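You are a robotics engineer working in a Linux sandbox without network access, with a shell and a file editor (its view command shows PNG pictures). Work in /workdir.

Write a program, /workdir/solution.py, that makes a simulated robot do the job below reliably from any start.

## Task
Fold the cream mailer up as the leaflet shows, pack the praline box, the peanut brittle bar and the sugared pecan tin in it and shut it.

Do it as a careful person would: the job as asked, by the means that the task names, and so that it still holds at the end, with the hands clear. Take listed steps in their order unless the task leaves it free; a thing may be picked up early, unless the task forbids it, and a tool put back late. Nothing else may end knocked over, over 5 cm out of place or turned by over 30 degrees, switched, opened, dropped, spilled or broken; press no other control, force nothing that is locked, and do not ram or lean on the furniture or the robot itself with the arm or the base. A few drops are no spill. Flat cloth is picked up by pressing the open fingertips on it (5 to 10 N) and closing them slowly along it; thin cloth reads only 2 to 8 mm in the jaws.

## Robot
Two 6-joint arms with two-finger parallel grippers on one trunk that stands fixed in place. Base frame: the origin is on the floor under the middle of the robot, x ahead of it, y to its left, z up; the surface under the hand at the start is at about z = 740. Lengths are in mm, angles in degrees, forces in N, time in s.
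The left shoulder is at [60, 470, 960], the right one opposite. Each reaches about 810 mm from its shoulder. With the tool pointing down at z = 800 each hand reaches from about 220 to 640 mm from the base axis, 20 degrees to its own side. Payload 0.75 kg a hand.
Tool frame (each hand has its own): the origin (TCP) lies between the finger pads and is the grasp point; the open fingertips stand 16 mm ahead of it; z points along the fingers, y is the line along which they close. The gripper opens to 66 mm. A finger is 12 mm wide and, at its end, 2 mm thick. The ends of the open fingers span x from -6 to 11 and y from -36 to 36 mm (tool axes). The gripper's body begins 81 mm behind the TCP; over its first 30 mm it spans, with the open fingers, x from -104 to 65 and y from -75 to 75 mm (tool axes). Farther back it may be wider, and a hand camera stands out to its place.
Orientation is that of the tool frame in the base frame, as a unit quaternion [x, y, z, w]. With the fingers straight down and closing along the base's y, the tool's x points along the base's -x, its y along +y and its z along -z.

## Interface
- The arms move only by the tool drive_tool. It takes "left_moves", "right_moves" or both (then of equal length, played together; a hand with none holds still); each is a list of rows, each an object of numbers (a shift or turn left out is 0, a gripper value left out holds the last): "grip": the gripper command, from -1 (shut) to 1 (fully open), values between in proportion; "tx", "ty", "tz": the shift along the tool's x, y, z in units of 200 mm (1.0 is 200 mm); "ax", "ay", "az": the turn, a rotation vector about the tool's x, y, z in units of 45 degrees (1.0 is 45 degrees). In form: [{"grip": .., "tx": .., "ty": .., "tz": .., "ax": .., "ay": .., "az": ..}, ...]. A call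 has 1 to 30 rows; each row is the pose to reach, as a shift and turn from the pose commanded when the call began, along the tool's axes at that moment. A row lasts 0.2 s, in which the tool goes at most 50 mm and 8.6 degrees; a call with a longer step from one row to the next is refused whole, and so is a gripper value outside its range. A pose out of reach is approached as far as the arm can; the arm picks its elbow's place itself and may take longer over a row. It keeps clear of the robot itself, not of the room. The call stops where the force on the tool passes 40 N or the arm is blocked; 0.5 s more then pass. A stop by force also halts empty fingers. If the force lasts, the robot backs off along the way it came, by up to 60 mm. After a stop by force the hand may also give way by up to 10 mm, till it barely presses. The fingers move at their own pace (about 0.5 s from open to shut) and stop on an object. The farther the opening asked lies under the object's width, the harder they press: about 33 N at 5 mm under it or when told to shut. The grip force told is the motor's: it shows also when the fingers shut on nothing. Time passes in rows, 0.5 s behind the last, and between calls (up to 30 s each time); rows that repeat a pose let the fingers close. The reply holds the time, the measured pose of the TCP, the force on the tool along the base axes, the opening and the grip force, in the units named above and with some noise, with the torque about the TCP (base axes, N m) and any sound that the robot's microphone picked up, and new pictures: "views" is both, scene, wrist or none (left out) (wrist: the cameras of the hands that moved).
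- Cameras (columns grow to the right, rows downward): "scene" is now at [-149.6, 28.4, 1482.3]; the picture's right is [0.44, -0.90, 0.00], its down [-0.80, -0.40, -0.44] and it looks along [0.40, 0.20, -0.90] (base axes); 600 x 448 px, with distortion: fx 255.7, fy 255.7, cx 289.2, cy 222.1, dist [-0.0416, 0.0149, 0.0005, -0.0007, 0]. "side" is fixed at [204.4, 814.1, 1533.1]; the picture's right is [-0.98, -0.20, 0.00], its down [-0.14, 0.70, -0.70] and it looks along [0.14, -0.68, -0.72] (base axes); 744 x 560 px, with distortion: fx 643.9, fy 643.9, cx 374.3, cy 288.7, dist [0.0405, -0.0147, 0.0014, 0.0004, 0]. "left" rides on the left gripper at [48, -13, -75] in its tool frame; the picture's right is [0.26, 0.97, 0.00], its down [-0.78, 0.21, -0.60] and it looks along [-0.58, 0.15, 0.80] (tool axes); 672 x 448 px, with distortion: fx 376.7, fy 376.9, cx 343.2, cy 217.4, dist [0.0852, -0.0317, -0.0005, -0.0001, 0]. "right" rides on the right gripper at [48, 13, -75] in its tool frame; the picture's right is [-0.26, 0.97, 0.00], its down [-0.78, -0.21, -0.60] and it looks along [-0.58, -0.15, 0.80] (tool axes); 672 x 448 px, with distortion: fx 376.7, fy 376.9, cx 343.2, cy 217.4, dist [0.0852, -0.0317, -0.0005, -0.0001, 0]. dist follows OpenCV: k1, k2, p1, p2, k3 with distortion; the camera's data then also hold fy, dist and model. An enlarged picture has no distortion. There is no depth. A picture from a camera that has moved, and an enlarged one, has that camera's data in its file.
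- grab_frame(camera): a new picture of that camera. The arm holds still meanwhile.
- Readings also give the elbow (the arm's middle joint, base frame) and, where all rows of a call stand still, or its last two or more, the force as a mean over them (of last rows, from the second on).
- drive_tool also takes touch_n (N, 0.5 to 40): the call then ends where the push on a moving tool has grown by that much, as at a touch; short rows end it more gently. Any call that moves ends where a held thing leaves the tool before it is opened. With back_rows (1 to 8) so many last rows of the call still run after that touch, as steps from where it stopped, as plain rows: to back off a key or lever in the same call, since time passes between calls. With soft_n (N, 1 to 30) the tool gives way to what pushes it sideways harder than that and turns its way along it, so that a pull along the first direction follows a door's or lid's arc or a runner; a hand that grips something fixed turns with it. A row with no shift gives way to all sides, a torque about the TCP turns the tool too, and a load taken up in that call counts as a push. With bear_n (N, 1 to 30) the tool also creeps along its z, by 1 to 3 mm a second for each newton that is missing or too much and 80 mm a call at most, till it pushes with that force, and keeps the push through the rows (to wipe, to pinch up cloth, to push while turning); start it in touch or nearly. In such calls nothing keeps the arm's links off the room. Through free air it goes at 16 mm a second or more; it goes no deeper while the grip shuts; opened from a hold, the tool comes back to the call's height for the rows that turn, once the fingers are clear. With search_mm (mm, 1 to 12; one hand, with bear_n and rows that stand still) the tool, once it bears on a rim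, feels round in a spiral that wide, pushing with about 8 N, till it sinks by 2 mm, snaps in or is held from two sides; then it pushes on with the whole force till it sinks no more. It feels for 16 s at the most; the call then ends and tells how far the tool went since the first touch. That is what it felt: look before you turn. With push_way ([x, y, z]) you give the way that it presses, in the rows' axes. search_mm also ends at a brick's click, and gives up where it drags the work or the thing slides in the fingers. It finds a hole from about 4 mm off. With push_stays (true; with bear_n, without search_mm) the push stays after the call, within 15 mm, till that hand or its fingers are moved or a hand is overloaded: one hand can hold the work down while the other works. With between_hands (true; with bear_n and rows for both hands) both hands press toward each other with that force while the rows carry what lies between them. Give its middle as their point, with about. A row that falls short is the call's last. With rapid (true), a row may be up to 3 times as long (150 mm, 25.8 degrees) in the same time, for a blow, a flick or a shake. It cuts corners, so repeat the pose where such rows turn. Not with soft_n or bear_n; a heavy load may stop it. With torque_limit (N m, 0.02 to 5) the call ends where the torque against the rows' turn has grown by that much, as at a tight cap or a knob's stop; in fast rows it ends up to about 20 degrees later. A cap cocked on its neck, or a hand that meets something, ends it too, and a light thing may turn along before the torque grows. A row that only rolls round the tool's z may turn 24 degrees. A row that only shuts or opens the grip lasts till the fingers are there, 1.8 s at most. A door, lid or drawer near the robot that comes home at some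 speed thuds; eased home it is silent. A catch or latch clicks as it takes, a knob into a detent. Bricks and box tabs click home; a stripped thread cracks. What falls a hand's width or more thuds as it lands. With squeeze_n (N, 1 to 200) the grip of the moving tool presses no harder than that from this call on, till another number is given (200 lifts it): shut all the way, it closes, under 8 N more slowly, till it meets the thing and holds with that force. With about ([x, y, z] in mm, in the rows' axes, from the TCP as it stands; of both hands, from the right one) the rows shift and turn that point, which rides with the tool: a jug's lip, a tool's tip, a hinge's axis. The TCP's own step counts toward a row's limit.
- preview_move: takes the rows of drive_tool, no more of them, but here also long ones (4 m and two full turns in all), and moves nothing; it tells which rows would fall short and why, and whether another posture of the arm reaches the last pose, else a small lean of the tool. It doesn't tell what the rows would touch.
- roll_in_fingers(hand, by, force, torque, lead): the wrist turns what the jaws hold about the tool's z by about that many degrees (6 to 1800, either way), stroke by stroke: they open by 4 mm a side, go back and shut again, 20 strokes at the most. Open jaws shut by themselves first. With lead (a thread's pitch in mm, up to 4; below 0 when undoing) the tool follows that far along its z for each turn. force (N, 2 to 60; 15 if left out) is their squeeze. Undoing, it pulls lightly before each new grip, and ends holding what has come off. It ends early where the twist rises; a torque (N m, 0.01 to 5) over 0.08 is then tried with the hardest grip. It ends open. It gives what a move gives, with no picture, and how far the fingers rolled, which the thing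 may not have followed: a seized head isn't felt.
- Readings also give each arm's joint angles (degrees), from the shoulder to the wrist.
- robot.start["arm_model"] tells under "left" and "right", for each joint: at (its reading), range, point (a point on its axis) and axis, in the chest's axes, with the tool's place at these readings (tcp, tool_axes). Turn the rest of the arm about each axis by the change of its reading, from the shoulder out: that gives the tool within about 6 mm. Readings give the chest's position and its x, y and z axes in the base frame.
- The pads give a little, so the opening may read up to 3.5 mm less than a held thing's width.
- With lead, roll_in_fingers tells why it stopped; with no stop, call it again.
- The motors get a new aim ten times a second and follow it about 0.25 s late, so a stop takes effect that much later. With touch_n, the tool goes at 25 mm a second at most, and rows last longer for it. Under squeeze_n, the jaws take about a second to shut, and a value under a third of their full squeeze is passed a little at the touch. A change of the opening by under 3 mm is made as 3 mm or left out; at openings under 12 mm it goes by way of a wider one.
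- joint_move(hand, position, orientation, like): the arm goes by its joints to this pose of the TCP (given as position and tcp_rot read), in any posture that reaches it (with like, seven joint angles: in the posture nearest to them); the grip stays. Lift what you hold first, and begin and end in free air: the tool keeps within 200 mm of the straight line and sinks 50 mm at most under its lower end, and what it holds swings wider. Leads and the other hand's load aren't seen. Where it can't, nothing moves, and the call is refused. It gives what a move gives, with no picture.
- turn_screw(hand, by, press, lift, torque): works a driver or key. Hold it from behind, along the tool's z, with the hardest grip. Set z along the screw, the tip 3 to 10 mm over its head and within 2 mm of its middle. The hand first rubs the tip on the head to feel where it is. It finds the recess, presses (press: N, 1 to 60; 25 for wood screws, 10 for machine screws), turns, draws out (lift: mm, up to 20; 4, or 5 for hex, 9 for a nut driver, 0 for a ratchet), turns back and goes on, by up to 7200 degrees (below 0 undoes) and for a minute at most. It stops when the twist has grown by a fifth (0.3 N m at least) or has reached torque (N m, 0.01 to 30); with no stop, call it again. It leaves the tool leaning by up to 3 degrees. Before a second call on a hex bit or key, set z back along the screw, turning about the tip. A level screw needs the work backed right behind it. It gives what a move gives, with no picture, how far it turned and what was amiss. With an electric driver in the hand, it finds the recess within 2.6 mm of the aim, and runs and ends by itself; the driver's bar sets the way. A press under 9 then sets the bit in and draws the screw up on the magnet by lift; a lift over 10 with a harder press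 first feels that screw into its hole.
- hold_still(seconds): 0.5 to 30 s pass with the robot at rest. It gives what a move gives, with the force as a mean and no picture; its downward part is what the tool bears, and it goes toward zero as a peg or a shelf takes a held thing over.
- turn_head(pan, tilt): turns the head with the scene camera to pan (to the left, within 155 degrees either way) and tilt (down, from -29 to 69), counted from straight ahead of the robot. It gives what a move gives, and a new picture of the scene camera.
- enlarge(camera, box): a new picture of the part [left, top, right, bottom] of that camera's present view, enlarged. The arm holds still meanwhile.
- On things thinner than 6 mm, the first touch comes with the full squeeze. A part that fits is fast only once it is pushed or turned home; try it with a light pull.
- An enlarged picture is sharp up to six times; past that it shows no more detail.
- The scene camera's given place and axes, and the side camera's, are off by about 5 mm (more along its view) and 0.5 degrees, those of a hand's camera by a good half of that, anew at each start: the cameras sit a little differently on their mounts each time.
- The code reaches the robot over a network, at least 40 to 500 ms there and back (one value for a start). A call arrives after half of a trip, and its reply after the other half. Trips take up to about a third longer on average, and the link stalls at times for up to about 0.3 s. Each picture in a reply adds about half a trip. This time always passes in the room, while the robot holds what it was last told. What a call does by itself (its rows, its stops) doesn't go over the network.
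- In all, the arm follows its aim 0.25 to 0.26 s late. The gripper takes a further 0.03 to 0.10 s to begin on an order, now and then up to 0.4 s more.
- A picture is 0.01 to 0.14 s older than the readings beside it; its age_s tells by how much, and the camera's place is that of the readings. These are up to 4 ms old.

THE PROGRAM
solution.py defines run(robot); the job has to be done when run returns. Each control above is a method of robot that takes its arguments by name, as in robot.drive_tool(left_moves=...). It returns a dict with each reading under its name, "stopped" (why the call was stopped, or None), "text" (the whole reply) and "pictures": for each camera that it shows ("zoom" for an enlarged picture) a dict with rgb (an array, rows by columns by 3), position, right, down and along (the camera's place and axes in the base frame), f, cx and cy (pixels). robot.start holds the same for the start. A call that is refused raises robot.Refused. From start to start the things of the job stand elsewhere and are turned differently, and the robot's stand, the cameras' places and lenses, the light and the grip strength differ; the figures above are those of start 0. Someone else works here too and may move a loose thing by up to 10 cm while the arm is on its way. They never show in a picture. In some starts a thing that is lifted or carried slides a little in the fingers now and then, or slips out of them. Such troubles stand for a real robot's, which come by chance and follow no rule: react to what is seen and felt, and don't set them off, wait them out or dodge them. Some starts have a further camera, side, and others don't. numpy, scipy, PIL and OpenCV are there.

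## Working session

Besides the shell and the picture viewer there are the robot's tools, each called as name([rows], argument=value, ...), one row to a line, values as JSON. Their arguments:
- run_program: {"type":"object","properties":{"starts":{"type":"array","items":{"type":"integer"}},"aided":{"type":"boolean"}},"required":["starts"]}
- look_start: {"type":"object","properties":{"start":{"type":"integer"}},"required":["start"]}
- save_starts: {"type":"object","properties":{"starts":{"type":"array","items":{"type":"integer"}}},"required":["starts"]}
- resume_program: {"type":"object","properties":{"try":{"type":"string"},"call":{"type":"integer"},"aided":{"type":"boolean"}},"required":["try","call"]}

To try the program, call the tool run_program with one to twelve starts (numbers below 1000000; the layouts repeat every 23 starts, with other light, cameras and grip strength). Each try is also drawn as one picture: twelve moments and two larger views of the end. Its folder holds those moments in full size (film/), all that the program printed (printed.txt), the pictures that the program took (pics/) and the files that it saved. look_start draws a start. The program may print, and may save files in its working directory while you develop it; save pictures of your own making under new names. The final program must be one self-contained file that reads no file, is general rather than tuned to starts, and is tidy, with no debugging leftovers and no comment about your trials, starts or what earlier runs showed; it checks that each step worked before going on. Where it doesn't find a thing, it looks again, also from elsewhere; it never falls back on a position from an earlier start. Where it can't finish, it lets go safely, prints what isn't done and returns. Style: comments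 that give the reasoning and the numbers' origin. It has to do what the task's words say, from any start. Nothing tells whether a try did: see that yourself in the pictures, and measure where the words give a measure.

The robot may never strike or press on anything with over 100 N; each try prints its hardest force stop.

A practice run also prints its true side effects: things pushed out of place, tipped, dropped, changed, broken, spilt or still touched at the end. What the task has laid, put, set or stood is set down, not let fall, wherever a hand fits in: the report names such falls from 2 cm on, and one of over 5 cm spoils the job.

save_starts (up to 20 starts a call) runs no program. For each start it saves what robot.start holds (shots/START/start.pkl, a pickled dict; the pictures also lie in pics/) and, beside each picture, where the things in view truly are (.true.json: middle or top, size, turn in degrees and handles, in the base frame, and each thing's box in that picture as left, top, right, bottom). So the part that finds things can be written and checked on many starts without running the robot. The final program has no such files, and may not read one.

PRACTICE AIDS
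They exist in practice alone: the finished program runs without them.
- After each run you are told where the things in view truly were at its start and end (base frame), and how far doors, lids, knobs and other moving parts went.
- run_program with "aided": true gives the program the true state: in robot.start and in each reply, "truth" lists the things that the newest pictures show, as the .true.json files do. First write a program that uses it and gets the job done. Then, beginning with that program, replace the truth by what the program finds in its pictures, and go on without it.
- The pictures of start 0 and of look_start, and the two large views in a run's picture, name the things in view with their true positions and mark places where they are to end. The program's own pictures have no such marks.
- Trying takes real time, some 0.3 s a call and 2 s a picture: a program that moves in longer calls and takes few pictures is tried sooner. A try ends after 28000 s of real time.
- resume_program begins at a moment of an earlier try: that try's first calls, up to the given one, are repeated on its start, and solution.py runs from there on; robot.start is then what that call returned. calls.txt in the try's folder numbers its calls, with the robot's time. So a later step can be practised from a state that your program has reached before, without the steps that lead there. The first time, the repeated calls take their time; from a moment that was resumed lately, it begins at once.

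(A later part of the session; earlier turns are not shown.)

```bash
cd /workdir; cat src/c_vision.py
```

```text
# ------------------------------------------------------------------ pictures

TABLE = 740.0


class View:
    """A picture with its camera; `camera` (axes, place) replaces the one that was read."""

    def __init__(self, picture, camera=None):
        self.rgb = cv2.GaussianBlur(picture["rgb"].astype(np.float32), (0, 0), 0.8)
        self.size = np.array(self.rgb.shape[1::-1])
        self.f = np.array([picture["f"], picture.get("fy", picture["f"])])
        self.centre = np.array([picture["cx"], picture["cy"]]) - 0.5     # pixel centres at whole numbers
        self.dist = np.array(picture.get("dist", np.zeros(5)), float)
        self.camera = camera or camera_of(picture)
        red, green, blue = cv2.split(self.rgb)
        # Card is the brightest thing in view, and wood differs from it most in blue.
        self.light = (green + 2 * blue) / 3
        self.light /= max(np.percentile(self.light, 99), 120)
        # Shaded card differs from wood in redness only. One unit is a clear edge in either.
        self.tones = np.dstack([np.log(self.light + 0.1) / 0.15, (red - green) / (red + green + 20) / 0.05])
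        # The robot is dark and has no colour.
        dark = (red - blue < 0.3 * red + 3) & (abs(red - green) < 0.12 * red + 4) & (self.light < 0.4) | (red + green < 70)
        self.dark = cv2.morphologyEx(dark.astype(np.uint8), cv2.MORPH_OPEN, np.ones((4, 4)))
        self.ignore(self.dark)

    def ignore(self, mask):
        self.clear = np.float32(cv2.erode(1 - mask, np.ones((7, 7)), borderValue=0))

    def covered(self, *bodies):
        """The mask of convex bodies, each given by points."""
        mask = np.zeros_like(self.dark)
        for points in bodies:
            cv2.fillConvexPoly(mask, cv2.convexHull(np.int32(self.pixels(points))), 1)
        return mask

    def pixels(self, P, camera=None):
        R, origin = camera or self.camera
        c = (P - origin) @ R
        depth = np.maximum(c[..., 2], 1)
        x, y = np.clip(c[..., 0] / depth, -1.6, 1.6), np.clip(c[..., 1] / depth, -1.6, 1.6)
        k1, k2, p1, p2, _ = self.dist
        r = x * x + y * y
        k = 1 + r * (k1 + k2 * np.minimum(r, 1.5))
        return np.stack([x * k + 2 * p1 * x * y + p2 * (r + 2 * x * x),
                         y * k + 2 * p2 * x * y + p1 * (r + 2 * y * y)], -1) * self.f + self.centre

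    def sample(self, image, uv):
        uv = uv.astype(np.float32)
        return cv2.remap(np.asarray(image, np.float32), uv[..., 0], uv[..., 1], cv2.INTER_LINEAR)


def camera_of(picture):
    R = np.c_[picture["right"], picture["down"], picture["along"]]
    return Rotation.from_matrix(R).as_matrix(), np.array(picture["position"], float)


def nudged(camera, x):
    """The camera after a turn x[:3] and a shift x[3:6] in its own axes."""
    return camera[0] @ rot(x[:3]), camera[1] + camera[0] @ x[3:6]


class Plan:
    """A grid of square cells on a level plane; rows run along the base's x, columns along its y."""

    def __init__(self, low, high, cell, z=TABLE):
        self.low, self.cell = np.array(low[:2], float), cell
        x, y = np.meshgrid(np.arange(low[0], high[0], cell), np.arange(low[1], high[1], cell), indexing="ij")
        self.points = np.stack([x, y, np.full_like(x, z)], -1).astype(float)

    def seen(self, view, image):
        return view.sample(image, view.pixels(self.points))

    def filled(self, *polygons):
        mask = np.zeros(self.points.shape[:2], np.uint8)
        for polygon in polygons:
            cv2.fillPoly(mask, [np.int32(16 * (polygon[:, 1::-1] - self.low[::-1]) / self.cell)], 1, shift=4)
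        return mask

    def match(self, score, shape, yaws, band):
        """Best place and yaw for shape(yaw): score high within it and low in a band round it."""
        half = int(max(abs(np.vstack(shape(yaw))[:, :2]).max() for yaw in yaws) / self.cell + band / self.cell) + 1
        stamp = Plan(-half * self.cell * np.ones(2), (half + 0.5) * self.cell * np.ones(2), self.cell)
        score = cv2.copyMakeBorder(score, *[half] * 4, cv2.BORDER_CONSTANT)
        best = (-np.inf,)
        for yaw in yaws:
            inner = stamp.filled(*shape(yaw))
            outer = cv2.distanceTransform(1 - inner, cv2.DIST_L2, 3) * self.cell < band
            ring = outer - inner.astype(np.float32)
            fit = cv2.matchTemplate(score, np.float32(inner / inner.sum() - ring / ring.sum()) / 2, cv2.TM_CCORR)
            if fit.max() > best[0]:
                best = (fit.max(), self.points.reshape(-1, 3)[fit.argmax()], yaw)
        return best


def align(view, outline, spread, reaches, x=None):
    """Fits parameters, known to `spread`, so that a model's edges fall on the picture's.

    outline(x) gives the edges that show at x: a function from parameters to their pixels, their
    outward normals and the sign of their step in brightness (0 if unknown). Each edge point is
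    drawn to the steps within `reach` pixels along its normal, the nearer the stronger.
    Gives the parameters, their covariance and the number of edge points found and sought.
    """
    spread = np.array(spread, float)
    x = np.zeros(len(spread)) if x is None else np.array(x, float)
    for reach in reaches:
        pixels, normals, signs = outline(x)
        uv = pixels(x)
        if len(uv) < 4:
            return x, np.diag(spread ** 2), 0, 0
        J = np.stack([((pixels(x + d / 100) - uv) * normals).sum(1) * 100 for d in np.diag(spread)], 1)
        t = np.arange(-reach, reach + 0.1, 0.5)
        steps, clear = edge_steps(view, uv, normals, signs, t)
        change = np.zeros(len(x))
        for width in reach * np.array([0.5, 0.4, 0.3, 0.25, 0.25, 0.25]):
            pull = steps * np.exp(-0.5 * ((t - (J @ change)[:, None]) / width) ** 2)
            total = pull.sum(1) + 1e-9
            found = total / (total + 0.5)
            # Neighbouring points err alike, so each counts as if good to a few pixels only.
            weight = found / width ** 2
            knowledge = J.T @ (J * weight[:, None]) + np.eye(len(x))
            change = np.linalg.solve(knowledge, J.T @ (weight * (pull @ t) / total) - x / spread)
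        x = x + change * spread
    return x, np.linalg.inv(knowledge) * np.outer(spread, spread), found.sum(), clear[:, len(t) // 2].sum()


def edge_steps(view, uv, normals, signs, t):
    """How sharp a step there is at the offsets t from each point, and where the view is clear."""
    line = uv[:, None] + normals[:, None] * t[:, None]
    inner, outer = line - normals[:, None], line + normals[:, None]
    # A bright card's edge falls by over 0.1 in two pixels, wood grain and creases by under 0.04.
    signed = ((view.sample(view.light, inner) - view.sample(view.light, outer)) * signs[:, None] - 0.03) / 0.1
    either = np.linalg.norm(view.sample(view.tones, inner) - view.sample(view.tones, outer), axis=2) - 0.4
    clear = view.sample(view.clear, line) > 0.9
    return np.maximum(np.where(signs[:, None], signed, either), 0) ** 2 * clear, clear


# ------------------------------------------------------------------ seeing the mailer

def make_rim():
    """Points along all panels' outlines: panel, place, outward way, and the crease they lie on."""
    rim = []
    for index, (name, (_, _, _, outline)) in enumerate(PANELS.items()):
        turning = np.sign(cv2.contourArea(np.float32(outline), True))
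        for a, b in zip(outline, np.roll(outline, -1, 0)):
            length = np.linalg.norm(b - a)
            for u in (np.arange(round(length / 7)) + 0.5) / max(round(length / 7), 1):
                p, out = a + u * (b - a), turning * np.array([b[1] - a[1], a[0] - b[0]]) / length
                beyond = panel_at(p + 0.6 * out)
                rim.append((index, *p, *out, -1 if beyond < 0 else max(index, beyond)))
    rim = np.array(rim)
    return rim[:, 0].astype(int), rim[:, 1:3], rim[:, 3:5], rim[:, 5].astype(int)


FLAT = Plan((-260, -140), (260, 280), 0.5)
PANEL_MAP = np.max([(i + 1) * FLAT.filled(panel[3]) for i, panel in enumerate(PANELS.values())], 0).astype(int) - 1


def panel_at(p):
    i = np.clip(np.round((p[..., :2] - FLAT.low) / FLAT.cell).astype(int), 0, np.array(PANEL_MAP.shape) - 1)
    return PANEL_MAP[i[..., 0], i[..., 1]]


RIM = make_rim()


def stacked(box):
    frames = box.frames()
    return np.array([frames[name][0] for name in PANELS]), np.array([frames[name][1] for name in PANELS])


def card_hit(R, t, eye, P):
    """How far in front of the points P the rays from the eye first meet card (-inf: never), and which."""
    start = np.einsum("ki,kij->kj", eye - t, R)[:, None]
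    ray = (P - eye) @ R
    share = (CARD / 2 - start[..., 2]) / np.where(abs(ray[..., 2]) < 1e-6, 1e-6, ray[..., 2])
    hit = (panel_at(np.clip(start + share[..., None] * ray, -999, 999)) == np.arange(len(R))[:, None]) & (share > 0)
    ahead = np.where(hit, 1 - share, -np.inf)
    return ahead.max(0) * np.linalg.norm(P - eye, axis=1), ahead.argmax(0)


def faces(box, R, t, eye):
    """Whether each panel shows its inner face, and how bright it is beside level card."""
    inner = ((eye - t) * R[:, :, 2]).sum(1) > CARD / 2
    # The light is overhead, so the bent tuck flap shades all that is under it.
    shade = np.interp(np.where(inner, 1, -1) * R[:, 2, 2], (-0.1, 0.05, 0.4, 0.8), (0.2, 0.5, 0.75, 1))
    return inner, shade * np.where(inner, np.interp(box.angles["tuck"] + box.angles["lid"], (20, 50, 90), (1, 0.45, 0.2)), 1)


def visible_rim(view, box, camera):
    """Points on the edges of the faces that a camera sees.

    Gives their panels, their places on the flat blank, their outward normals in the picture
    and the sign of their step in brightness.
    """
    (R, t), eye = stacked(box), camera[1]
    inner, shade = faces(box, R, t, eye)
    open_rim = abs(np.array([0, *box.angles.values(), 90]))[RIM[3]] > 25
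    index, flat, out, crease = (part[open_rim] for part in RIM)
    A, local = R[index], np.c_[flat, CARD * inner[index]]
    P = np.einsum("nij,nj->ni", A, local) + t[index]
    outward = np.einsum("nij,nj->ni", A[:, :, :2], out)
    along = np.cross(A[:, :, 2], outward)
    across = np.cross(along, P - eye)
    across *= (np.sign((across * outward).sum(1)) / np.linalg.norm(across, axis=1))[:, None]
    uv = view.pixels(P, camera)
    normals = (view.pixels(P + along, camera) - uv)[:, ::-1] * [1, -1]
    normals *= (np.sign((normals * (view.pixels(P + across, camera) - uv)).sum(1)) / (np.linalg.norm(normals, axis=1) + 1e-9))[:, None]
    gap, behind = card_hit(R, t, eye, P + 4 * across)
    backed, bright, raised = gap > -np.inf, shade[index] > 0.7, P[:, 2] > TABLE + 8
    cut = (crease < 0) & raised & ((outward * (eye - P)).sum(1) > 0)
    # Beside a cut edge that shows, the clearer step is on the side of the brighter card.
    local[cut & ~bright, 2] = CARD - local[cut & ~bright, 2]
    contrast = np.log(shade[index] / np.where(backed & ~(cut & bright), shade[behind], 0.4))   # wood, cut edge
    keep = ((card_hit(R, t, eye, P - 2 * outward)[0] < 0.5) & ((uv > -30) & (uv < view.size + 30)).all(1)
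            & (cut | ~backed | (abs(contrast) > 0.2)) & (raised | bright))      # a wall's foot is lost in its shadow
    signs = np.sign(contrast) * (abs(contrast) > 0.45) * bright
    return index[keep], local[keep], normals[keep], signs[keep]


def placed(box, index, local):
    R, t = stacked(box)
    return np.einsum("nij,nj->ni", R[index], local) + t[index]


def mailer_outline(view, model):
    """For align(); model(x) gives the mailer and the camera."""

    def outline(x):
        index, local, normals, signs = visible_rim(view, *model(x))

        def pixels(x):
            box, camera = model(x)
            # The last parameter is the blur by which a bright thing looks bigger.
            return view.pixels(placed(box, index, local), camera) + x[-1] * signs[:, None] * normals

        return pixels, normals, signs

    return outline


def evidence(view, box):
    """The edges of this mailer that the picture shows, and those that it should show."""
    index, local, normals, signs = visible_rim(view, box, view.camera)
    uv = view.pixels(placed(box, index, local))
    steps, clear = edge_steps(view, uv, normals, signs, np.arange(-3, 3.1))
    # Points that fall together in the picture count once.
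    weight = clear.all(1) / np.exp(-(abs(uv[:, None] - uv) ** 2).sum(2) / 32).sum(1)
    return np.array([weight @ np.minimum(steps.max(1), 1), weight.sum()])


class Judge:
    """Rates how well a mailer explains a picture, by its edges and by its faces."""

    SHADES = np.linspace(0.1, 1, 10)

    def __init__(self, view, leaflet):
        self.view = view
        tones, use = view.tones[::2, ::2], view.clear[::2, ::2].copy()
        if leaflet is not None:      # it is as white as card
            use *= 1 - view.covered(np.c_[leaflet, np.full(len(leaflet), TABLE)])[::2, ::2]
        wood = np.median(tones[use > 0], axis=0)
        card = np.median(tones[view.light[::2, ::2] >= np.percentile(view.light, 98), 1])
        # Faces that look down are lit by the wood, and take on its colour.
        models = [wood] + [(np.log(shade + 0.1) / 0.15, np.interp(shade, (0.2, 0.4), ((card + wood[1]) / 2, card))) for shade in self.SHADES]
        misfits = np.array([np.minimum((((tones - model) / (2.5, 1.2)) ** 2).sum(2) / 4, 1) for model in models])
        self.gains = ((misfits[0] - misfits) * use).reshape(len(models), -1)

    def __call__(self, box):
        (R, t), eye = stacked(box), self.view.camera[1]
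        drawn = np.zeros(self.view.dark[::2, ::2].shape, np.uint8)
        corners = [np.c_[panel[3], np.full(len(panel[3]), CARD / 2)] @ A.T + p for panel, A, p in zip(PANELS.values(), R, t)]
        for points, shade in sorted(zip(corners, faces(box, R, t, eye)[1]), key=lambda face: -np.linalg.norm(face[0].mean(0) - eye)):
            cv2.fillPoly(drawn, [np.int32(8 * self.view.pixels(points))], 1 + int(abs(self.SHADES - shade).argmin()), shift=4)
        # A tuck flap bent that far under a raised lid would look like the lid, but it would spring back.
        impossible = box.angles["tuck"] > 85 and box.angles["lid"] < 50
        # About 0.9 of true edge points are found, and 0.2 of false ones. One counts as 200 pixels of a face.
        return evidence(self.view, box) @ [1, -0.55] + self.gains[drawn.ravel(), np.arange(drawn.size)].sum() / 50 - 50 * impossible


def search_place(view, box, reach, step):
    """The mailer, shifted by up to `reach` and turned to where its edges fit the picture best."""
    index, local, normals, _ = visible_rim(view, box, view.camera)
    points, facing = (placed(box, index, local) - box.origin)[::2], np.degrees(np.arctan2(normals[::2, 1], normals[::2, 0]))
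    slopes = [cv2.Sobel(view.tones, -1, *order) / 4 for order in ((1, 0), (0, 1))]
    maps = []
    for a in range(0, 180, 15):
        edges = np.clip(np.linalg.norm(cos(a) * slopes[0] + sin(a) * slopes[1], axis=2) - 0.4
                        - np.linalg.norm(cos(a) * slopes[1] - sin(a) * slopes[0], axis=2), 0, 1) * view.clear
        maps.append(cv2.blur(cv2.dilate(edges, np.ones((3, 3))), (step, step)) + 0.4 * (1 - view.clear))
    maps = np.array(maps)
    shifts = np.array([(x, y, 0) for x in range(-reach, reach + 1, step) for y in range(-reach, reach + 1, step)])
    best = (-np.inf,)
    for turn in np.arange(-reach, reach + 1, step * 1.5) / 3:
        uv = np.clip(view.pixels(box.origin + shifts[:, None] + points @ rot_z(turn).T).round(), 0, view.size - 1).astype(int)
        fit = maps[np.round((facing - turn) / 15).astype(int) % 12, uv[..., 1], uv[..., 0]].mean(1)
        if fit.max() > best[0]:
            best = (fit.max(), shifts[fit.argmax()], turn)
    return box.moved(*best[1:])


def search_angles(judge, box, likely):
    """Tries each of these creases through its whole range; on equal evidence the likely angle wins."""
    for name, angle in likely.items():
        # The lid stops on the front wall, the tuck flap on the wings.
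        tried = [box.angles[name], *range(-6, {"lid": 94, "tuck": 118}.get(name, 146), 3)]
        box = max((box.folded({name: a}, box.tipped) for a in tried),
                  key=lambda box: judge(box) - min(abs(box.angles[name] - angle) / 20, 1.5))
    return box


def refine(view, box, spreads, reaches):
    """Fits the place and the creases' angles, which are known to `spreads`."""
    names = [name for name in CREASES if spreads[name]]

    def model(x):
        angles = {name: box.angles[name] + change for name, change in zip(names, x[3:])}
        return box.folded(angles, box.tipped).moved(x[:2], x[2]), view.camera

    return model(align(view, mailer_outline(view, model), [5, 5, 2, *map(spreads.get, names), 0.3], reaches)[0])[0]


def track(judge, before, expected, spreads, tippings):
    """The mailer as the picture shows it, and the share of its edges that are found.

    It is sought near its last place with only the expected creases changed; where that
    leaves edges unexplained, with all broken creases changed, and then with any, farther away.
    """
    view, found = judge.view, []
    loose = {name: expected.get(name, before.angles[name]) for name in CREASES if spreads[name]}
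    broken = {name: angle for name, angle in loose.items() if angle or name in expected}
    ways = [{name: before.angles[name] + u * (a - before.angles[name]) for name, a in expected.items()}
            for u in np.linspace(0, 1, 11 if expected else 1)]
    for reach, step, likely in ((10, 2, expected), (10, 2, broken), (120, 6, loose)):
        guesses = [before.folded(angles, tipped) for tipped in tippings for angles in ways[::10]]
        box = max((refine(view, search_place(view, box, reach, step), spreads, (6, 4)) for box in guesses), key=judge)
        box = max([box] + [box.folded(angles, box.tipped) for angles in ways], key=judge)
        found.append(refine(view, search_angles(judge, box, likely), spreads, (6, 4, 3)))
        box = max(found, key=judge)
        seen, sought = evidence(view, box)
        if seen > (0.85 if likely is expected else 0.72) * sought:
            break
    return box, seen / max(sought, 45)


def card_score(view):
    """Near 1 on card, near -1 on wood, 0 where the robot is in the way."""
    return np.clip((view.light - 0.72) / 0.1, -1, 1) * (1 - view.dark)


def find_blank(view):
    """The flat blank, wherever it lies, and the share of its outline that is seen there."""
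    plan = Plan((150, -560), (760, 560), 4)
    shape = lambda yaw: [panel[3] @ rot_z(yaw)[:2, :2].T for panel in PANELS.values()]
    _, origin, yaw = plan.match(plan.seen(view, card_score(view)), shape, range(-180, 180, 3), 20)
    model = lambda x: (Mailer(origin + [x[0], x[1], 0], rot_z(yaw + x[2])), view.camera)
    x, _, found, sought = align(view, mailer_outline(view, model), [8, 8, 4, 0.5], (12, 6, 4))
    return model(x)[0], found / max(sought, 100)


# ------------------------------------------------------------------ seeing the other things

ITEM_HEIGHT = 16.0
# Length, width, and the wrapper's range of hue and least saturation. The table's hue is 20 to 33.
ITEMS = {"praline box": (95, 50, (-85, 13), 0.1),
         "peanut brittle bar": (100, 40, (37, 66), 0.36),
         "sugared pecan tin": (53, 53, (72, 185), 0.14)}


def item_outline(name, yaw=0):
    length, width = ITEMS[name][:2]
    if length == width:
        a = np.arange(0, 360, 15)
        return np.c_[cos(a), sin(a)] * width / 2
    return np.array([[1, 1], [-1, 1], [-1, -1], [1, -1]]) * [length / 2, width / 2] @ rot_z(yaw)[:2, :2].T


def colour_score(view, hues, saturation):
    hue, strength, _ = cv2.split(cv2.cvtColor(view.rgb / 255, cv2.COLOR_RGB2HSV))
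    within = np.ptp(hues) / 2 - abs(wrap(hue - np.mean(hues)))
    return np.clip(np.minimum(within / 3, (strength - saturation) / 0.05), -1, 1) * (1 - view.dark)


def find_item(view, name, low, high, z=TABLE):
    """Middle of the item's foot, its yaw, and how well it fits (1 at best); it stands at height z."""
    score, middle = colour_score(view, *ITEMS[name][2:]), z + ITEM_HEIGHT / 2
    round_one = ITEMS[name][0] == ITEMS[name][1]
    plan = Plan(low, high, 3, middle)
    _, centre, yaw = plan.match(plan.seen(view, score), lambda yaw: [item_outline(name, yaw)],
                                [0] if round_one else range(0, 180, 10), 10)
    eye, rough = view.camera[1], centre[:2]

    def shape(yaw):
        """The outlines of top and foot, as the camera sees them on the plane through the middle."""
        rays = item_outline(name, yaw) + rough - eye[:2]
        both = np.vstack([rays * (eye[2] - middle) / (eye[2] - height) for height in (z, z + ITEM_HEIGHT)])
        return [cv2.convexHull(np.float32(both + eye[:2] - rough))[:, 0]]

    plan = Plan(centre - 80, centre + 80, 1, middle)
    fit, centre, yaw = plan.match(plan.seen(view, score), shape, [0] if round_one else yaw + np.arange(-12, 13, 1.5), 6)
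    return np.r_[centre[:2], z], yaw, fit


def item_mask(view, name):
    """The item's whole outline in the picture, with its lettering filled in."""
    coloured = cv2.morphologyEx(np.uint8(colour_score(view, *ITEMS[name][2:]) > 0), cv2.MORPH_OPEN, np.ones((5, 5)))
    patches = cv2.findContours(cv2.morphologyEx(coloured, cv2.MORPH_CLOSE, np.ones((15, 15))), cv2.RETR_EXTERNAL, cv2.CHAIN_APPROX_SIMPLE)[0]
    mask = np.zeros_like(coloured)
    if patches:
        cv2.fillConvexPoly(mask, cv2.convexHull(max(patches, key=cv2.contourArea)), 1)
    return mask > 0


def hull_of(plan, mask):
    """The convex outline of the mask's biggest patch, in the base frame."""
    count, labels, stats, _ = cv2.connectedComponentsWithStats(mask)
    if count < 2:
        return None
    cells = np.argwhere(labels == 1 + stats[1:, cv2.CC_STAT_AREA].argmax())
    return cv2.convexHull(np.float32(cells * plan.cell + plan.low))[:, 0].astype(float)


def depth_in(polygon, points):
    """How far inside a convex polygon each point lies; below 0 outside."""
    sides = np.roll(polygon, -1, 0) - polygon
    inward = sides[:, ::-1] * [-1, 1] / np.linalg.norm(sides, axis=1)[:, None]
    inward *= np.sign(cv2.contourArea(np.float32(polygon), True))
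    return (np.asarray(points)[..., :2] @ inward.T - (polygon * inward).sum(1)).min(-1)


def blank_shape(box):
    return [box.origin[:2] + panel[3] @ box.R[:2, :2].T for panel in PANELS.values()]


def find_table(view, blank):
    """Outlines of the table top, as far as it is seen, and of the part that the leaflet hides."""
    plan = Plan((150, -700), (900, 700), 2)
    opened = lambda mask, size: cv2.morphologyEx(np.uint8(mask), cv2.MORPH_OPEN, np.ones((size, size)))
    on_blank = cv2.dilate(plan.filled(*blank_shape(blank)), np.ones((5, 5)))
    wood, red = plan.seen(view, colour_score(view, (8, 42), 0.15)) > 0, plan.seen(view, view.rgb[..., 0])
    wood &= (red > 0.55 * np.median(red[wood])) & (on_blank == 0)       # the table's front face is darker
    white = plan.seen(view, np.minimum(view.light - 0.6, -colour_score(view, (0, 360), 0.33))) > 0
    leaflet = cv2.morphologyEx(np.uint8(white & (on_blank == 0) & (plan.points[..., 0] > 500)), cv2.MORPH_CLOSE, np.ones((5, 5)))
    table = hull_of(plan, opened(cv2.morphologyEx(np.uint8(wood), cv2.MORPH_CLOSE, np.ones((5, 5))), 9))
    return table, hull_of(plan, opened(leaflet, 4))


# ------------------------------------------------------------------ where the hands truly are

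def finger_edges():
    """Points on the open fingers' outline as a hand camera sees it, and their ways (tool axes).

    The lines are fitted to the hand cameras' pictures; d is the distance behind the tip.
    """
    points, ways = [], []
    for s in (-1, 1):
        for d in range(2, 34, 2):
            points += [(-4.9 - 0.34 * d, s * (33 + 0.09 * d), -d), (5.1 + 0.21 * d, s * (33.6 + 0.43 * d), -d)]
            ways += [(0.34 * s, -0.09, s), (0.21 * s, 0.43, -s)]
        points += [(x, s * 33, 0) for x in np.linspace(-3.5, 3.5, 8)]
        ways += [(s, 0, 0)] * 8
    return np.array(points), np.array(ways)


def find_mount(view):
    """The hand camera's axes and place from the fingertips; view.camera holds their first guess."""
    points, ways = finger_edges()
    view.light = np.minimum(view.rgb[..., 0] / 180, 0.6)       # wood and card count alike here
    view.ignore(0 * view.dark)

    def outline(x):
        camera = nudged(view.camera, x)
        way = view.pixels(points + ways, camera) - view.pixels(points, camera)
        normals = way[:, ::-1] * [1, -1] / np.linalg.norm(way, axis=1)[:, None]
        return lambda x: view.pixels(points, nudged(view.camera, x)), normals, -np.ones(len(points))

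    x, _, found, _ = align(view, outline, [0.2, 0.2, 0.2, 2.5, 2.5, 4], (40, 24, 12, 6, 4))
    return nudged(view.camera, x), found / len(points)
```

```bash
cd /workdir; cat src/d_eyes.py src/h_run.py src/z_dev.py
```

```text
def leaning(side, out, back):
    """Direction, in the mailer's frame, of fingers whose wrist leans to their own side and toward the lid."""
    return unit([-side * np.tan(np.radians(out)), -np.tan(np.radians(back)), -1])


WORK_YAW = -90      # the mailer is worked with its lid away from the robot
PARKING = np.array([270, 480, 960])     # the left hand's place out of the scene camera's way
# Lean outward, lean back and the hand camera's bearing (0 ahead, 90 inward), like those of the work.
LOOKS = ((5, 0, -90), (0, -15, -45), (10, -20, 0), (25, 5, 0), (25, 0, 90), (50, 10, 80),
         (60, 0, 100), (15, 15, 150), (35, 5, 165))


class Eyes(Rig):
    """Looks at things, and learns where the cameras and the hands truly are."""

    def __init__(self, robot):
        super().__init__(robot)
        self.scene_error = np.zeros(6)
        self.mount = {}
        self.box = None
        self.broken = set()     # creases that have been bent
        self.locked = {}        # creases that can no longer move, and their angles
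        self.items = {}         # place and yaw of the sweets on the table
        self.packed = []
        self.table = self.leaflet = None        # their outlines

    def parked(self, hand):
        return np.linalg.norm(self.arm[hand].aim[0] - PARKING * [1, -SIDE[hand], 1]) < 40

    def park(self, hand):
        if not self.parked(hand):
            self.jump(hand, PARKING * [1, -SIDE[hand], 1], axes(-Z, Y))

    def face_table(self):
        self.scene = View(self.call("turn_head", pan=0, tilt=55)["pictures"]["scene"])

    def enlarged(self, points, margin=0):
        """A new, enlarged scene picture that holds these points."""
        uv = self.scene.pixels(np.array(points, float), nudged(self.scene.camera, self.scene_error))
        box = np.r_[np.maximum(uv.min(0) - margin, 0), np.minimum(uv.max(0) + margin, self.scene.size - 1)]
        picture = self.call("enlarge", camera="scene", box=[int(v) for v in box])["pictures"]["zoom"]
        return View(picture, nudged(camera_of(picture), self.scene_error))

    def overview(self):
        return self.enlarged([(x, y, TABLE) for x in (190, 850) for y in (-600, 600)])

    def look_flat(self):
        """Finds the flat blank, first roughly on the whole table and then from close."""
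        for _ in range(3):
            self.box, seen = find_blank(self.overview())
            if seen > 0.55:
                view = self.enlarged(np.c_[RIM[1], np.zeros(len(RIM[1]))] @ self.box.R.T + self.box.origin, 8)
                self.box, seen = find_blank(view)
            if seen > 0.55:
                return view
            for hand in HANDS:
                self.park(hand)
        raise Trouble("the flat mailer is not to be seen")

    def look(self, expected=None):
        """Measures the mailer anew. `expected` gives the creases that were worked, and their likely angles."""
        expected = expected or {}
        view = self.enlarged([self.box.at(x, y, z) for x in (-235, 235) for y, z in ((-125, 0), (-125, 60), (260, 0), (130, 215))])
        arms = view.covered(*self.bodies("left"), *self.bodies("right"))
        hidden = cv2.dilate(arms, np.ones((15, 15))) & view.dark
        for name in self.packed:
            inside = view.covered(block((-80, 80), (-40, 40), (CARD, 55)) @ self.box.R.T + self.box.origin)
            hidden |= inside & cv2.morphologyEx(np.uint8(colour_score(view, *ITEMS[name][2:]) > 0.9), cv2.MORPH_OPEN, np.ones((3, 3)))
        view.ignore(hidden)
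        # An unbroken crease stays flat. A broken one moves a little whenever the mailer is handled.
        self.broken |= {name for name, a in self.box.angles.items() if name in expected or abs(a) > 12}
        box = self.box.folded({name: 0 for name in CREASES if name not in self.broken}).folded(self.locked)
        spreads = {name: 0 if name in self.locked else 8 if name in expected else 3 if a else 1.5 for name, a in box.angles.items()}
        can_tip = 10 < expected.get("back", box.angles["back"]) and box.angles["back"] < 60 and not self.locked
        box, seen = track(Judge(view, self.leaflet), box, expected, spreads, (False, True) if can_tip else (False,))
        if seen < 0.6:
            raise Trouble("the mailer is not to be made out")
        self.box = box
        return view

    def hand_view(self, hand, picture=None):
        """A new picture of the hand's camera, placed by the true fingertips."""
        picture = picture or self.call("grab_frame", camera=hand)["pictures"][hand]
        (p, R), mount = self.where(hand), self.mount[hand]
        return View(picture, (R @ mount[0], p + R @ mount[1]))

    def learn_mount(self, hand):
        for _ in range(3):
            picture = self.call("grab_frame", camera=hand)["pictures"][hand]
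            (p, R), camera = self.arm[hand].read(self.reading), camera_of(picture)
            self.mount[hand], seen = find_mount(View(picture, (R.T @ camera[0], R.T @ (camera[1] - p))))
            if seen > 0.8:
                return
            # Black fingers show only against something bright.
            self.jump(hand, self.box.origin + [0, -SIDE[hand] * 100, 150], axes(-Z, Y))
        raise Trouble(f"the {hand} camera does not show its fingers")

    def sightings(self, hand):
        """From several postures: the joints as read, and the fingertips' pose as the blank shows it."""
        s, mount, found = SIDE[hand], self.mount[hand], []
        target = np.array([380, 0, TABLE]) + np.clip(self.box.at(0, 45, 0) - [380, 0, TABLE], -60, 60)
        for out, back, turn in LOOKS:
            z, camera = rot_z(WORK_YAW) @ leaning(s, out, back), rot_z(s * turn) @ X
            R = axes(z, np.cross(z, camera), camera)
            # From 320 mm most of the blank fits the picture.
            p = target - R @ (320 * mount[0][:, 2] + mount[1])
            p[0], p[2] = min(p[0], 480), max(p[2], TABLE + 130)
            if joint_room(self.arm[hand].joints(p, R)) < 3:
                continue
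            self.jump(hand, p, R)
            view, (p, R) = self.hand_view(hand), self.where(hand)

            def model(x):
                turned, moved = nudged((R, p), x)
                return self.box, (turned @ mount[0], moved + turned @ mount[1])

            x, spread, seen, sought = align(view, mailer_outline(view, model), [3, 3, 5, 12, 12, 12, 0.5],
                                            (60, 40, 24, 12, 6, 4, 4))
            if seen > max(35, 0.75 * sought):
                found.append((hand, inverse(hand, *self.arm[hand].read(self.reading)), nudged((R, p), x), spread[:6, :6]))
        self.park(hand)
        return found

    def calibrate(self):
        """Finds each joint's zero and the scene camera's error, with the flat blank as the target."""
        for _ in range(3):
            before = self.box
            found = [sighting for hand in HANDS for sighting in self.sightings(hand)]
            view = self.look_flat()
            moved = np.linalg.norm(self.box.at(0, 200, 0) - before.at(0, 200, 0)) + np.linalg.norm(self.box.origin - before.origin)
            if moved < 4 and all(sum(s[0] == hand for s in found) >= 3 for hand in HANDS):
                break
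        else:
            raise Trouble("the hand cameras do not show the blank well enough")

        def misfits(x):
            # The blank's own place is known only as well as the scene camera's.
            turn, out = rot_z(x[14]), [x / ([1, 1, 1, 2, 1.5, 4] * 2 + [8, 8, 1])]
            for hand, q, (seen_R, seen_p), spread in found:
                p, R = forward(hand, q + x[:12].reshape(2, 6)[HANDS.index(hand)])
                seen_R, seen_p = turn @ seen_R, before.origin + [x[12], x[13], 0] + turn @ (seen_p - before.origin)
                misfit = np.r_[rotvec(seen_R.T @ R), seen_R.T @ (p - seen_p)]
                out.append(np.linalg.solve(np.linalg.cholesky(spread + np.diag([0.15] * 3 + [0.5] * 3) ** 2), misfit))
            return np.concatenate(out)

        x = least_squares(misfits, np.zeros(15), loss="soft_l1").x
        for hand, zero in zip(HANDS, x[:12].reshape(2, 6)):
            self.arm[hand].zero = zero
            self.arm[hand].shift = 1.2 * Z      # touches show the fingertips this much higher
        self.box = Mailer(before.origin + [x[12], x[13], 0], rot_z(x[14]) @ before.R)
        model = lambda x: (self.box, nudged(view.camera, x))
        self.scene_error = align(view, mailer_outline(view, model), [0.5, 0.5, 0.5, 4, 4, 7, 0.3], (40, 24, 12, 6, 4, 4))[0][:6]


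# ------------------------------------------------------------------ the job

class Job(Shutter):

    def begin(self):
        for hand in HANDS:
            self.park(hand)
        self.face_table()
        self.look_flat()
        for hand in HANDS:
            self.learn_mount(hand)
        self.calibrate()

    def stages(self):
        """Lists of steps in the leaflet's order: what to do, how, and how to tell that it is done."""

        def past(name, angle):
            return lambda: self.box.angles[name] > angle

        def side(hand, angle):
            return lambda: self.roll_of(hand) > angle

        def laid():
            return self.goal is not None and (self.near(self.goal, 3) or max(self.box.angles.values()) > 12)

        yield [("find the mailer", self.begin, (), lambda: self.scene_error.any())]
        yield [("lay the blank straight", self.place, (), laid),
               ("crease the back wall", self.crease_back, (), past("back", 25)),
               ("crease the front wall", self.bring_down, (), past("front", 25)),
               ("fold the front wall up", self.fold_front, (), past("front", 70)),
               ("fold the back wall up", self.fold_back, (), past("back", 65))]
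        yield [(f"fold the {hand} {wall} ear in", self.fold_ear, (hand, wall), past(f"{hand} {wall} ear", 65))
               for hand in HANDS for wall in ("back", "front")]
        for hand in HANDS[::-1]:
            yield [(f"crease the {hand} side", self.crease_side, (hand,), side(hand, 7)),
                   (f"raise the {hand} side", self.raise_side, (hand,), side(hand, 38)),
                   (f"lock the {hand} side", self.roll_side, (hand,), lambda: hand + " inner" in self.locked)]
        for name in ITEMS:
            yield [("lean the lid back", self.lean_back, (), lambda: self.box.angles["back"] < 68),
                   (f"pack the {name}", self.pack, (name,), lambda: name in self.packed)]
        yield [("fold the tuck flap", self.crease_tuck, (), lambda: self.box.angles["tuck"] > 40 and "back" in self.locked)]
        for hand in HANDS[::-1]:
            yield [(f"crease the {hand} wing", self.crease_wing, (hand,), past(hand + " wing", 15)),
                   (f"fold the {hand} wing", self.fold_wing, (hand,), past(hand + " wing", 92))]
        yield [("crease the lid", self.crease_lid, (), past("lid", 20)),
               ("shut the lid", self.tuck_in, (), past("lid", 85)),
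               ("let go", self.let_go, (), lambda: all(map(self.parked, HANDS)))]

    def let_go(self):
        self.release()
        for hand in HANDS:
            self.park(hand)
        self.look({"lid": 90})

    def complete(self, steps):
        """Goes on with the first of the steps that is not done, so one that comes undone is repeated."""
        tries = dict.fromkeys((step[0] for step in steps), 0)
        while left := [step for step in steps if not step[3]()]:
            what, action, arguments, _ = left[0]
            tries[what] += 1
            if tries[what] > 5:
                raise Trouble(f"could not {what}")
            self.attempt(what, action, arguments)

    def attempt(self, what, action, arguments):
        """After a trouble the hands are cleared, and the mailer is measured anew."""
        try:
            action(*arguments)
        except Trouble as trouble:
            print(f"Trying to {what}: {trouble}")
            self.retreat()
            if self.goal is not None:
                with suppress(Trouble):
                    self.look({name: self.box.angles[name] for name in self.broken if name not in self.locked})

    def retreat(self):
        """Sets down what is carried, lets go and parks both hands, the holder last."""
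        if self.carried:
            with suppress(Trouble):
                self.put_down()
        self.carried = None
        for hand in sorted(HANDS, key=lambda hand: hand == self.holder[0]):
            if not self.parked(hand):
                with suppress(Trouble):
                    self.move(hand, Way(self.where(hand)[0], width=min(self.reading[hand + "_width"] + 12, 66)), Way(), Way(), squeeze_n=200)
                    self.leave(hand, 110, 40)
            # Where that way is barred, straight up and then by the joints.
            if not self.parked(hand):
                with suppress(Trouble):
                    self.move(hand, Way(self.where(hand)[0] + 90 * Z, loose=True))
                with suppress(Trouble):
                    self.park(hand)
        self.holder = (None, None)

    def work(self):
        try:
            for steps in self.stages():
                self.complete(steps)
            print("The mailer is folded, packed and shut.")
        except Trouble as trouble:
            self.retreat()
            print(f"Not done: {trouble}, nor what comes after it. Packed: {', '.join(self.packed) or 'nothing'}.")


def run(robot):
    Job(robot).work()


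# ================= dev layer
import pickle,os,sys,time,glob,traceback
DRY=os.environ.get('DRY')
np.set_printoptions(precision=1,suppress=True,linewidth=200)
LOG=open('log.txt','w'); LOOKS_F=open('looks.pkl','wb'); HAND_F=open('hand.pkl','wb')
def log(*a): print(*a,file=LOG,flush=True)
def myname(n): return n[13:].replace('lid wing','wing').replace('wall top','top').replace(' wall','').replace(' flap','')
def short(n): return ''.join(w[0] for w in n.replace('wing','W').replace('top','T').replace('tuck','K').replace('lid','D').split())
KNOWN={}
def pivot(n):
    P=PANELS[n]; y={'front ear':-76.1,'back ear':76.4,'wing':147.9}.get(n.split(' ',1)[-1],P[1][1]); return P[1][0],y,1.5
def true_mailer(T,known=KNOWN):
    ms=[t for t in T if t['name']=='cream mailer']; parts={myname(t['name']):t for t in T if 'now' in t}
    known.update({n:t['now'] for n,t in parts.items()})
    if not ms: return None
    m=ms[0]; hid=[]
    for n in parts:
        k=PANELS[n][0]
        while k!='floor':
            if k not in parts and k not in hid: hid.append(k)
            k=PANELS[k][0]
    mk=lambda x:Mailer(x[:3],rot_z(x[3])@rot([x[4],x[5],0]),{**known,**dict(zip(hid,x[6:]))})
    def res(x):
        b=mk(x); F=b.frames(); o=[b.at(0,0,1.5)-m['centre'],[wrap(x[3]-m['yaw']),np.hypot(x[4],x[5])-m['tilt']],[.003*(v-known.get(k,0)) for k,v in zip(hid,x[6:])]]
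        for n,t in parts.items(): o+=[F[n][0]@pivot(n)+F[n][1]-t['pivot'],60*(F[n][0]@PANELS[n][2]-t['axis'])]
        return np.concatenate(o)
    x=least_squares(res,[*m['centre'],m['yaw'],-m['tilt']-.01,0.01,*[known.get(k,0) for k in hid]],loss='soft_l1').x
    if m['tilt']<.6 and abs(x[2]-740)<1.5: x[2]=740; x[4:6]=0
    x[6:]=wrap(x[6:]-60)+60; known.update(zip(hid,x[6:]))
    return mk(x)
def floor_down(b):
    R=rot_z(b.yaw); return Mailer(np.r_[(b.at(0,44,1.5)-R@[0,44,1.5])[:2],740],R,b.angles,np.degrees(np.arcsin(-b.R[2,1]))>10)
class Count:
    def __init__(s,robot): s._r=robot; s.n=0; s.start=robot.start; s.Refused=robot.Refused; s.last={}; s.pos={}
    def __getattr__(s,name):
        def f(**k):
            s.n+=1; r=getattr(s._r,name)(**k)
            if name=='preview_move': return r
            o=[]
            for l in r['text'].split('\n'):
                if any(w in l for w in ('sound','heard','click','thud')): o.append(l)
            if r.get('stopped'): o.append('STOP '+r['stopped'][:60])
            for t in r.get('truth',[]):
                if 'now' in t:
                    n=short(myname(t['name'])); KNOWN[myname(t['name'])]=t['now']
                    if abs(t['now']-s.last.get(n,0))>2: s.last[n]=t['now']; o.append(f"{n}={t['now']:.0f}")
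                elif t['name'] in ITEMS or t['name']=='cream mailer':
                    v=np.r_[t['centre'],t['yaw'],t['tilt']]; n=t['name'].split()[-1]
                    if abs(v-s.pos.get(n,0)).max()>1: s.pos[n]=v; o.append(f"{n}{np.round(v-[0,0,740,0,0]).astype(int)}".replace('  ',' '))
            s.note+=' '+' '.join(o) if o else ''
            return r
        return f
class Dev(Job):
    TRUE=False; STOP=None; states={}
    def call(s,name,**k):
        r=Job.call(s,name,**k)
        if s.robot.note and name not in('drive_tool','preview_move'): log(f'  #{s.robot.n} {name[:5]}',s.robot.note); s.robot.note=''
        return r
    def move_both(s,ways,**k):
        try: Job.move_both(s,ways,**k)
        finally:
            o=[]
            for h in ways:
                p,R=s.where(h); b=s.box or Mailer([0,0,0],np.eye(3)); f=lambda v:','.join(f'{x:.0f}' for x in v)
                o.append(f"{h[0].upper()} {f(b.local(p))} e{f((p-s.arm[h].aim[0])@b.R)} w{s.reading[h+'_width']:.0f}")
            fr=sys._getframe(1); fr=fr.f_back if fr.f_code.co_name=='move' else fr
            if s.robot.note or fr.f_code.co_name not in('enter','leave','lift_off') or max(abs(s.where(h)[0]-s.arm[h].aim[0]).max() for h in ways)>3: log(f'  #{s.robot.n} {fr.f_code.co_name}',*o,'|'+s.robot.note)
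            s.robot.note=''
    def enlarged(s,*a):
        s.view=Job.enlarged(s,*a); return s.view
    def look(s,expected=None):
        prior=s.box; t0=time.process_time(); expected=expected or {}
        try: return Job.look(s,expected)
        finally:
            T=s.reading.get('truth'); b=true_mailer(T) if T else None; b=b and Mailer(s.G[0]@b.origin+s.G[1],s.G[0]@b.R,b.angles); pic=s.reading['pictures']['zoom']
            rec=dict(n=s.robot.n,step=s.step,pic={**pic,'rgb':cv2.imencode('.png',pic['rgb'])[1]},camera=s.view.camera,prior=prior.__dict__,seen=s.box.__dict__,locked=dict(s.locked),expected=expected,holder=s.holder,packed=list(s.packed),leaflet=s.leaflet,
                hands={h:(*s.where(h),s.reading[h+'_width']) for h in HANDS},true=b and (b.origin,b.R,b.angles),truth=T)
            pickle.dump(rec,LOOKS_F); LOOKS_F.flush(); f,n=evidence(s.view,s.box)
            o=f'  #{s.robot.n} SEE q{f/max(n,1):.2f} {s.box.origin[:2]} {s.box.yaw:.1f} '+'tipped '*int(s.box.tipped)+' '.join(f'{short(n)}{v:.0f}' for n,v in s.box.angles.items() if n in expected and len(expected)<5 or abs(v-prior.angles[n])>3)
            if b:
                c=floor_down(b); o+=f' ERR {(s.box.origin-c.origin)[:2]} {wrap(s.box.yaw-c.yaw):.1f} '+' '.join(f'{short(n)}{v-c.angles[n]:+.0f}' for n,v in s.box.angles.items() if abs(v-c.angles[n])>4 and n not in s.locked)
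                if s.TRUE: s.box=c
            log(o,f'({time.process_time()-t0:.0f}s)')
    def calibrate(s):
        Job.calibrate(s); T=s.reading.get('truth'); b=true_mailer(T) if T else None
        if b: G=s.box.R@b.R.T; s.G=(G,s.box.origin-G@b.origin)
        log('CAL',s.arm['left'].zero,s.arm['right'].zero,s.scene_error,b and ((s.box.origin-b.origin)[:2],round(wrap(s.box.yaw-b.yaw),1)))
    def complete(s,steps):
        s.stage+=1
        if s.stage>=s.first: Job.complete(s,steps)
    def attempt(s,what,step,arguments):
        s.step=what; log(f"== #{s.robot.n} t{s.reading['t']:.0f} {what}")
        st={'goal':s.goal and s.goal.__dict__}|{k:v for k,v in s.__dict__.items() if k not in('robot','reading','arm','box','scene','view','hv','first','count','goal')}
        s.states[s.robot.n]=pickle.dumps((st,{h:a.__dict__ for h,a in s.arm.items()},s.box and s.box.__dict__,getattr(s,'scene',None) and {k:v for k,v in s.scene.__dict__.items() if k not in('rgb','light','dark','tones','clear')},KNOWN,{k:v for k,v in s.reading.items() if k not in('pictures','arm_model')}))
        pickle.dump(s.states,open('states.pkl','wb'))
        if what==s.STOP: raise KeyboardInterrupt
        s.count[what]=s.count.get(what,0)+1
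        if s.count[what]>1: print('again:',what,f'#{s.robot.n}')
        if s.count[what]>s.TRIES: raise KeyboardInterrupt
        def logged(*a):
            try: step(*a)
            except Trouble as t: log('TROUBLE',t); raise
        Job.attempt(s,what,logged,arguments)
    def item_true(s,name):
        t=[t for t in s.reading.get('truth',[]) if t['name']==name]
        return s.G[0]@t[0]['centre']+s.G[1]-8*Z if t else np.full(3,np.nan)
    def hand_view(s,hand,picture=None):
        v=Job.hand_view(s,hand,picture); s.hv=v
        if s.table is not None: pickle.dump(dict(n=s.robot.n,step=s.step,hand=hand,rgb=cv2.imencode('.jpg',s.reading['pictures'][hand]['rgb'])[1],pic={k:x for k,x in s.reading['pictures'][hand].items() if k!='rgb'},camera=v.camera,where=s.where(hand),by=sys._getframe(1).f_code.co_name),HAND_F); HAND_F.flush()
        return v
    def grip(s,hand,name):
        ok=Job.grip(s,hand,name); c=s.carried
        log(f'  #{s.robot.n} GRIP',ok,c and c.offset); return ok
    def load_slid(s):
        r=Job.load_slid(s); c=s.carried; now=item_mask(s.hv,c.name); p,R=s.where(c.hand)
        log(f'  #{s.robot.n} SLID',r,f'{(now^c.mask).sum()/c.mask.sum():.3f}','true off',s.item_true(c.name)-p-R@c.offset); return r
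    def inside(s,name):
        r=Job.inside(s,name)
        if r is not None: log(f'  #{s.robot.n} INSIDE',r,'true',s.box.local(s.item_true(name)))
        return r
    G=(np.eye(3),np.zeros(3)); stage=-1; first=0; TRIES=4; count={}
def run(robot):
    g=Dev(Count(robot)); g.robot.note=''; t0=time.time()
    if RESUME:
        st,arms,box,scene,kn,rd=pickle.loads(pickle.load(open(f'/workdir/runs/{RESUME[0]}/states.pkl','rb'))[RESUME[1]])
        g.__dict__.update(st); g.goal=g.goal and Mailer(**g.goal); g.box=box and Mailer(**box); KNOWN.update(kn); g.robot.n=RESUME[1]; g.first=g.stage; g.stage=-1; g.reading={**rd,**robot.start}
        g.scene=View.__new__(View); g.scene.__dict__.update(scene)
        for h in HANDS: g.arm[h].__dict__.update(arms[h])
    try: g.work()
    except KeyboardInterrupt: print('stopped at',g.step)
    except Exception: print(traceback.format_exc()[-700:])
    finally:
        log(f"END t{g.reading['t']:.0f} real {time.time()-t0:.0f}")
```

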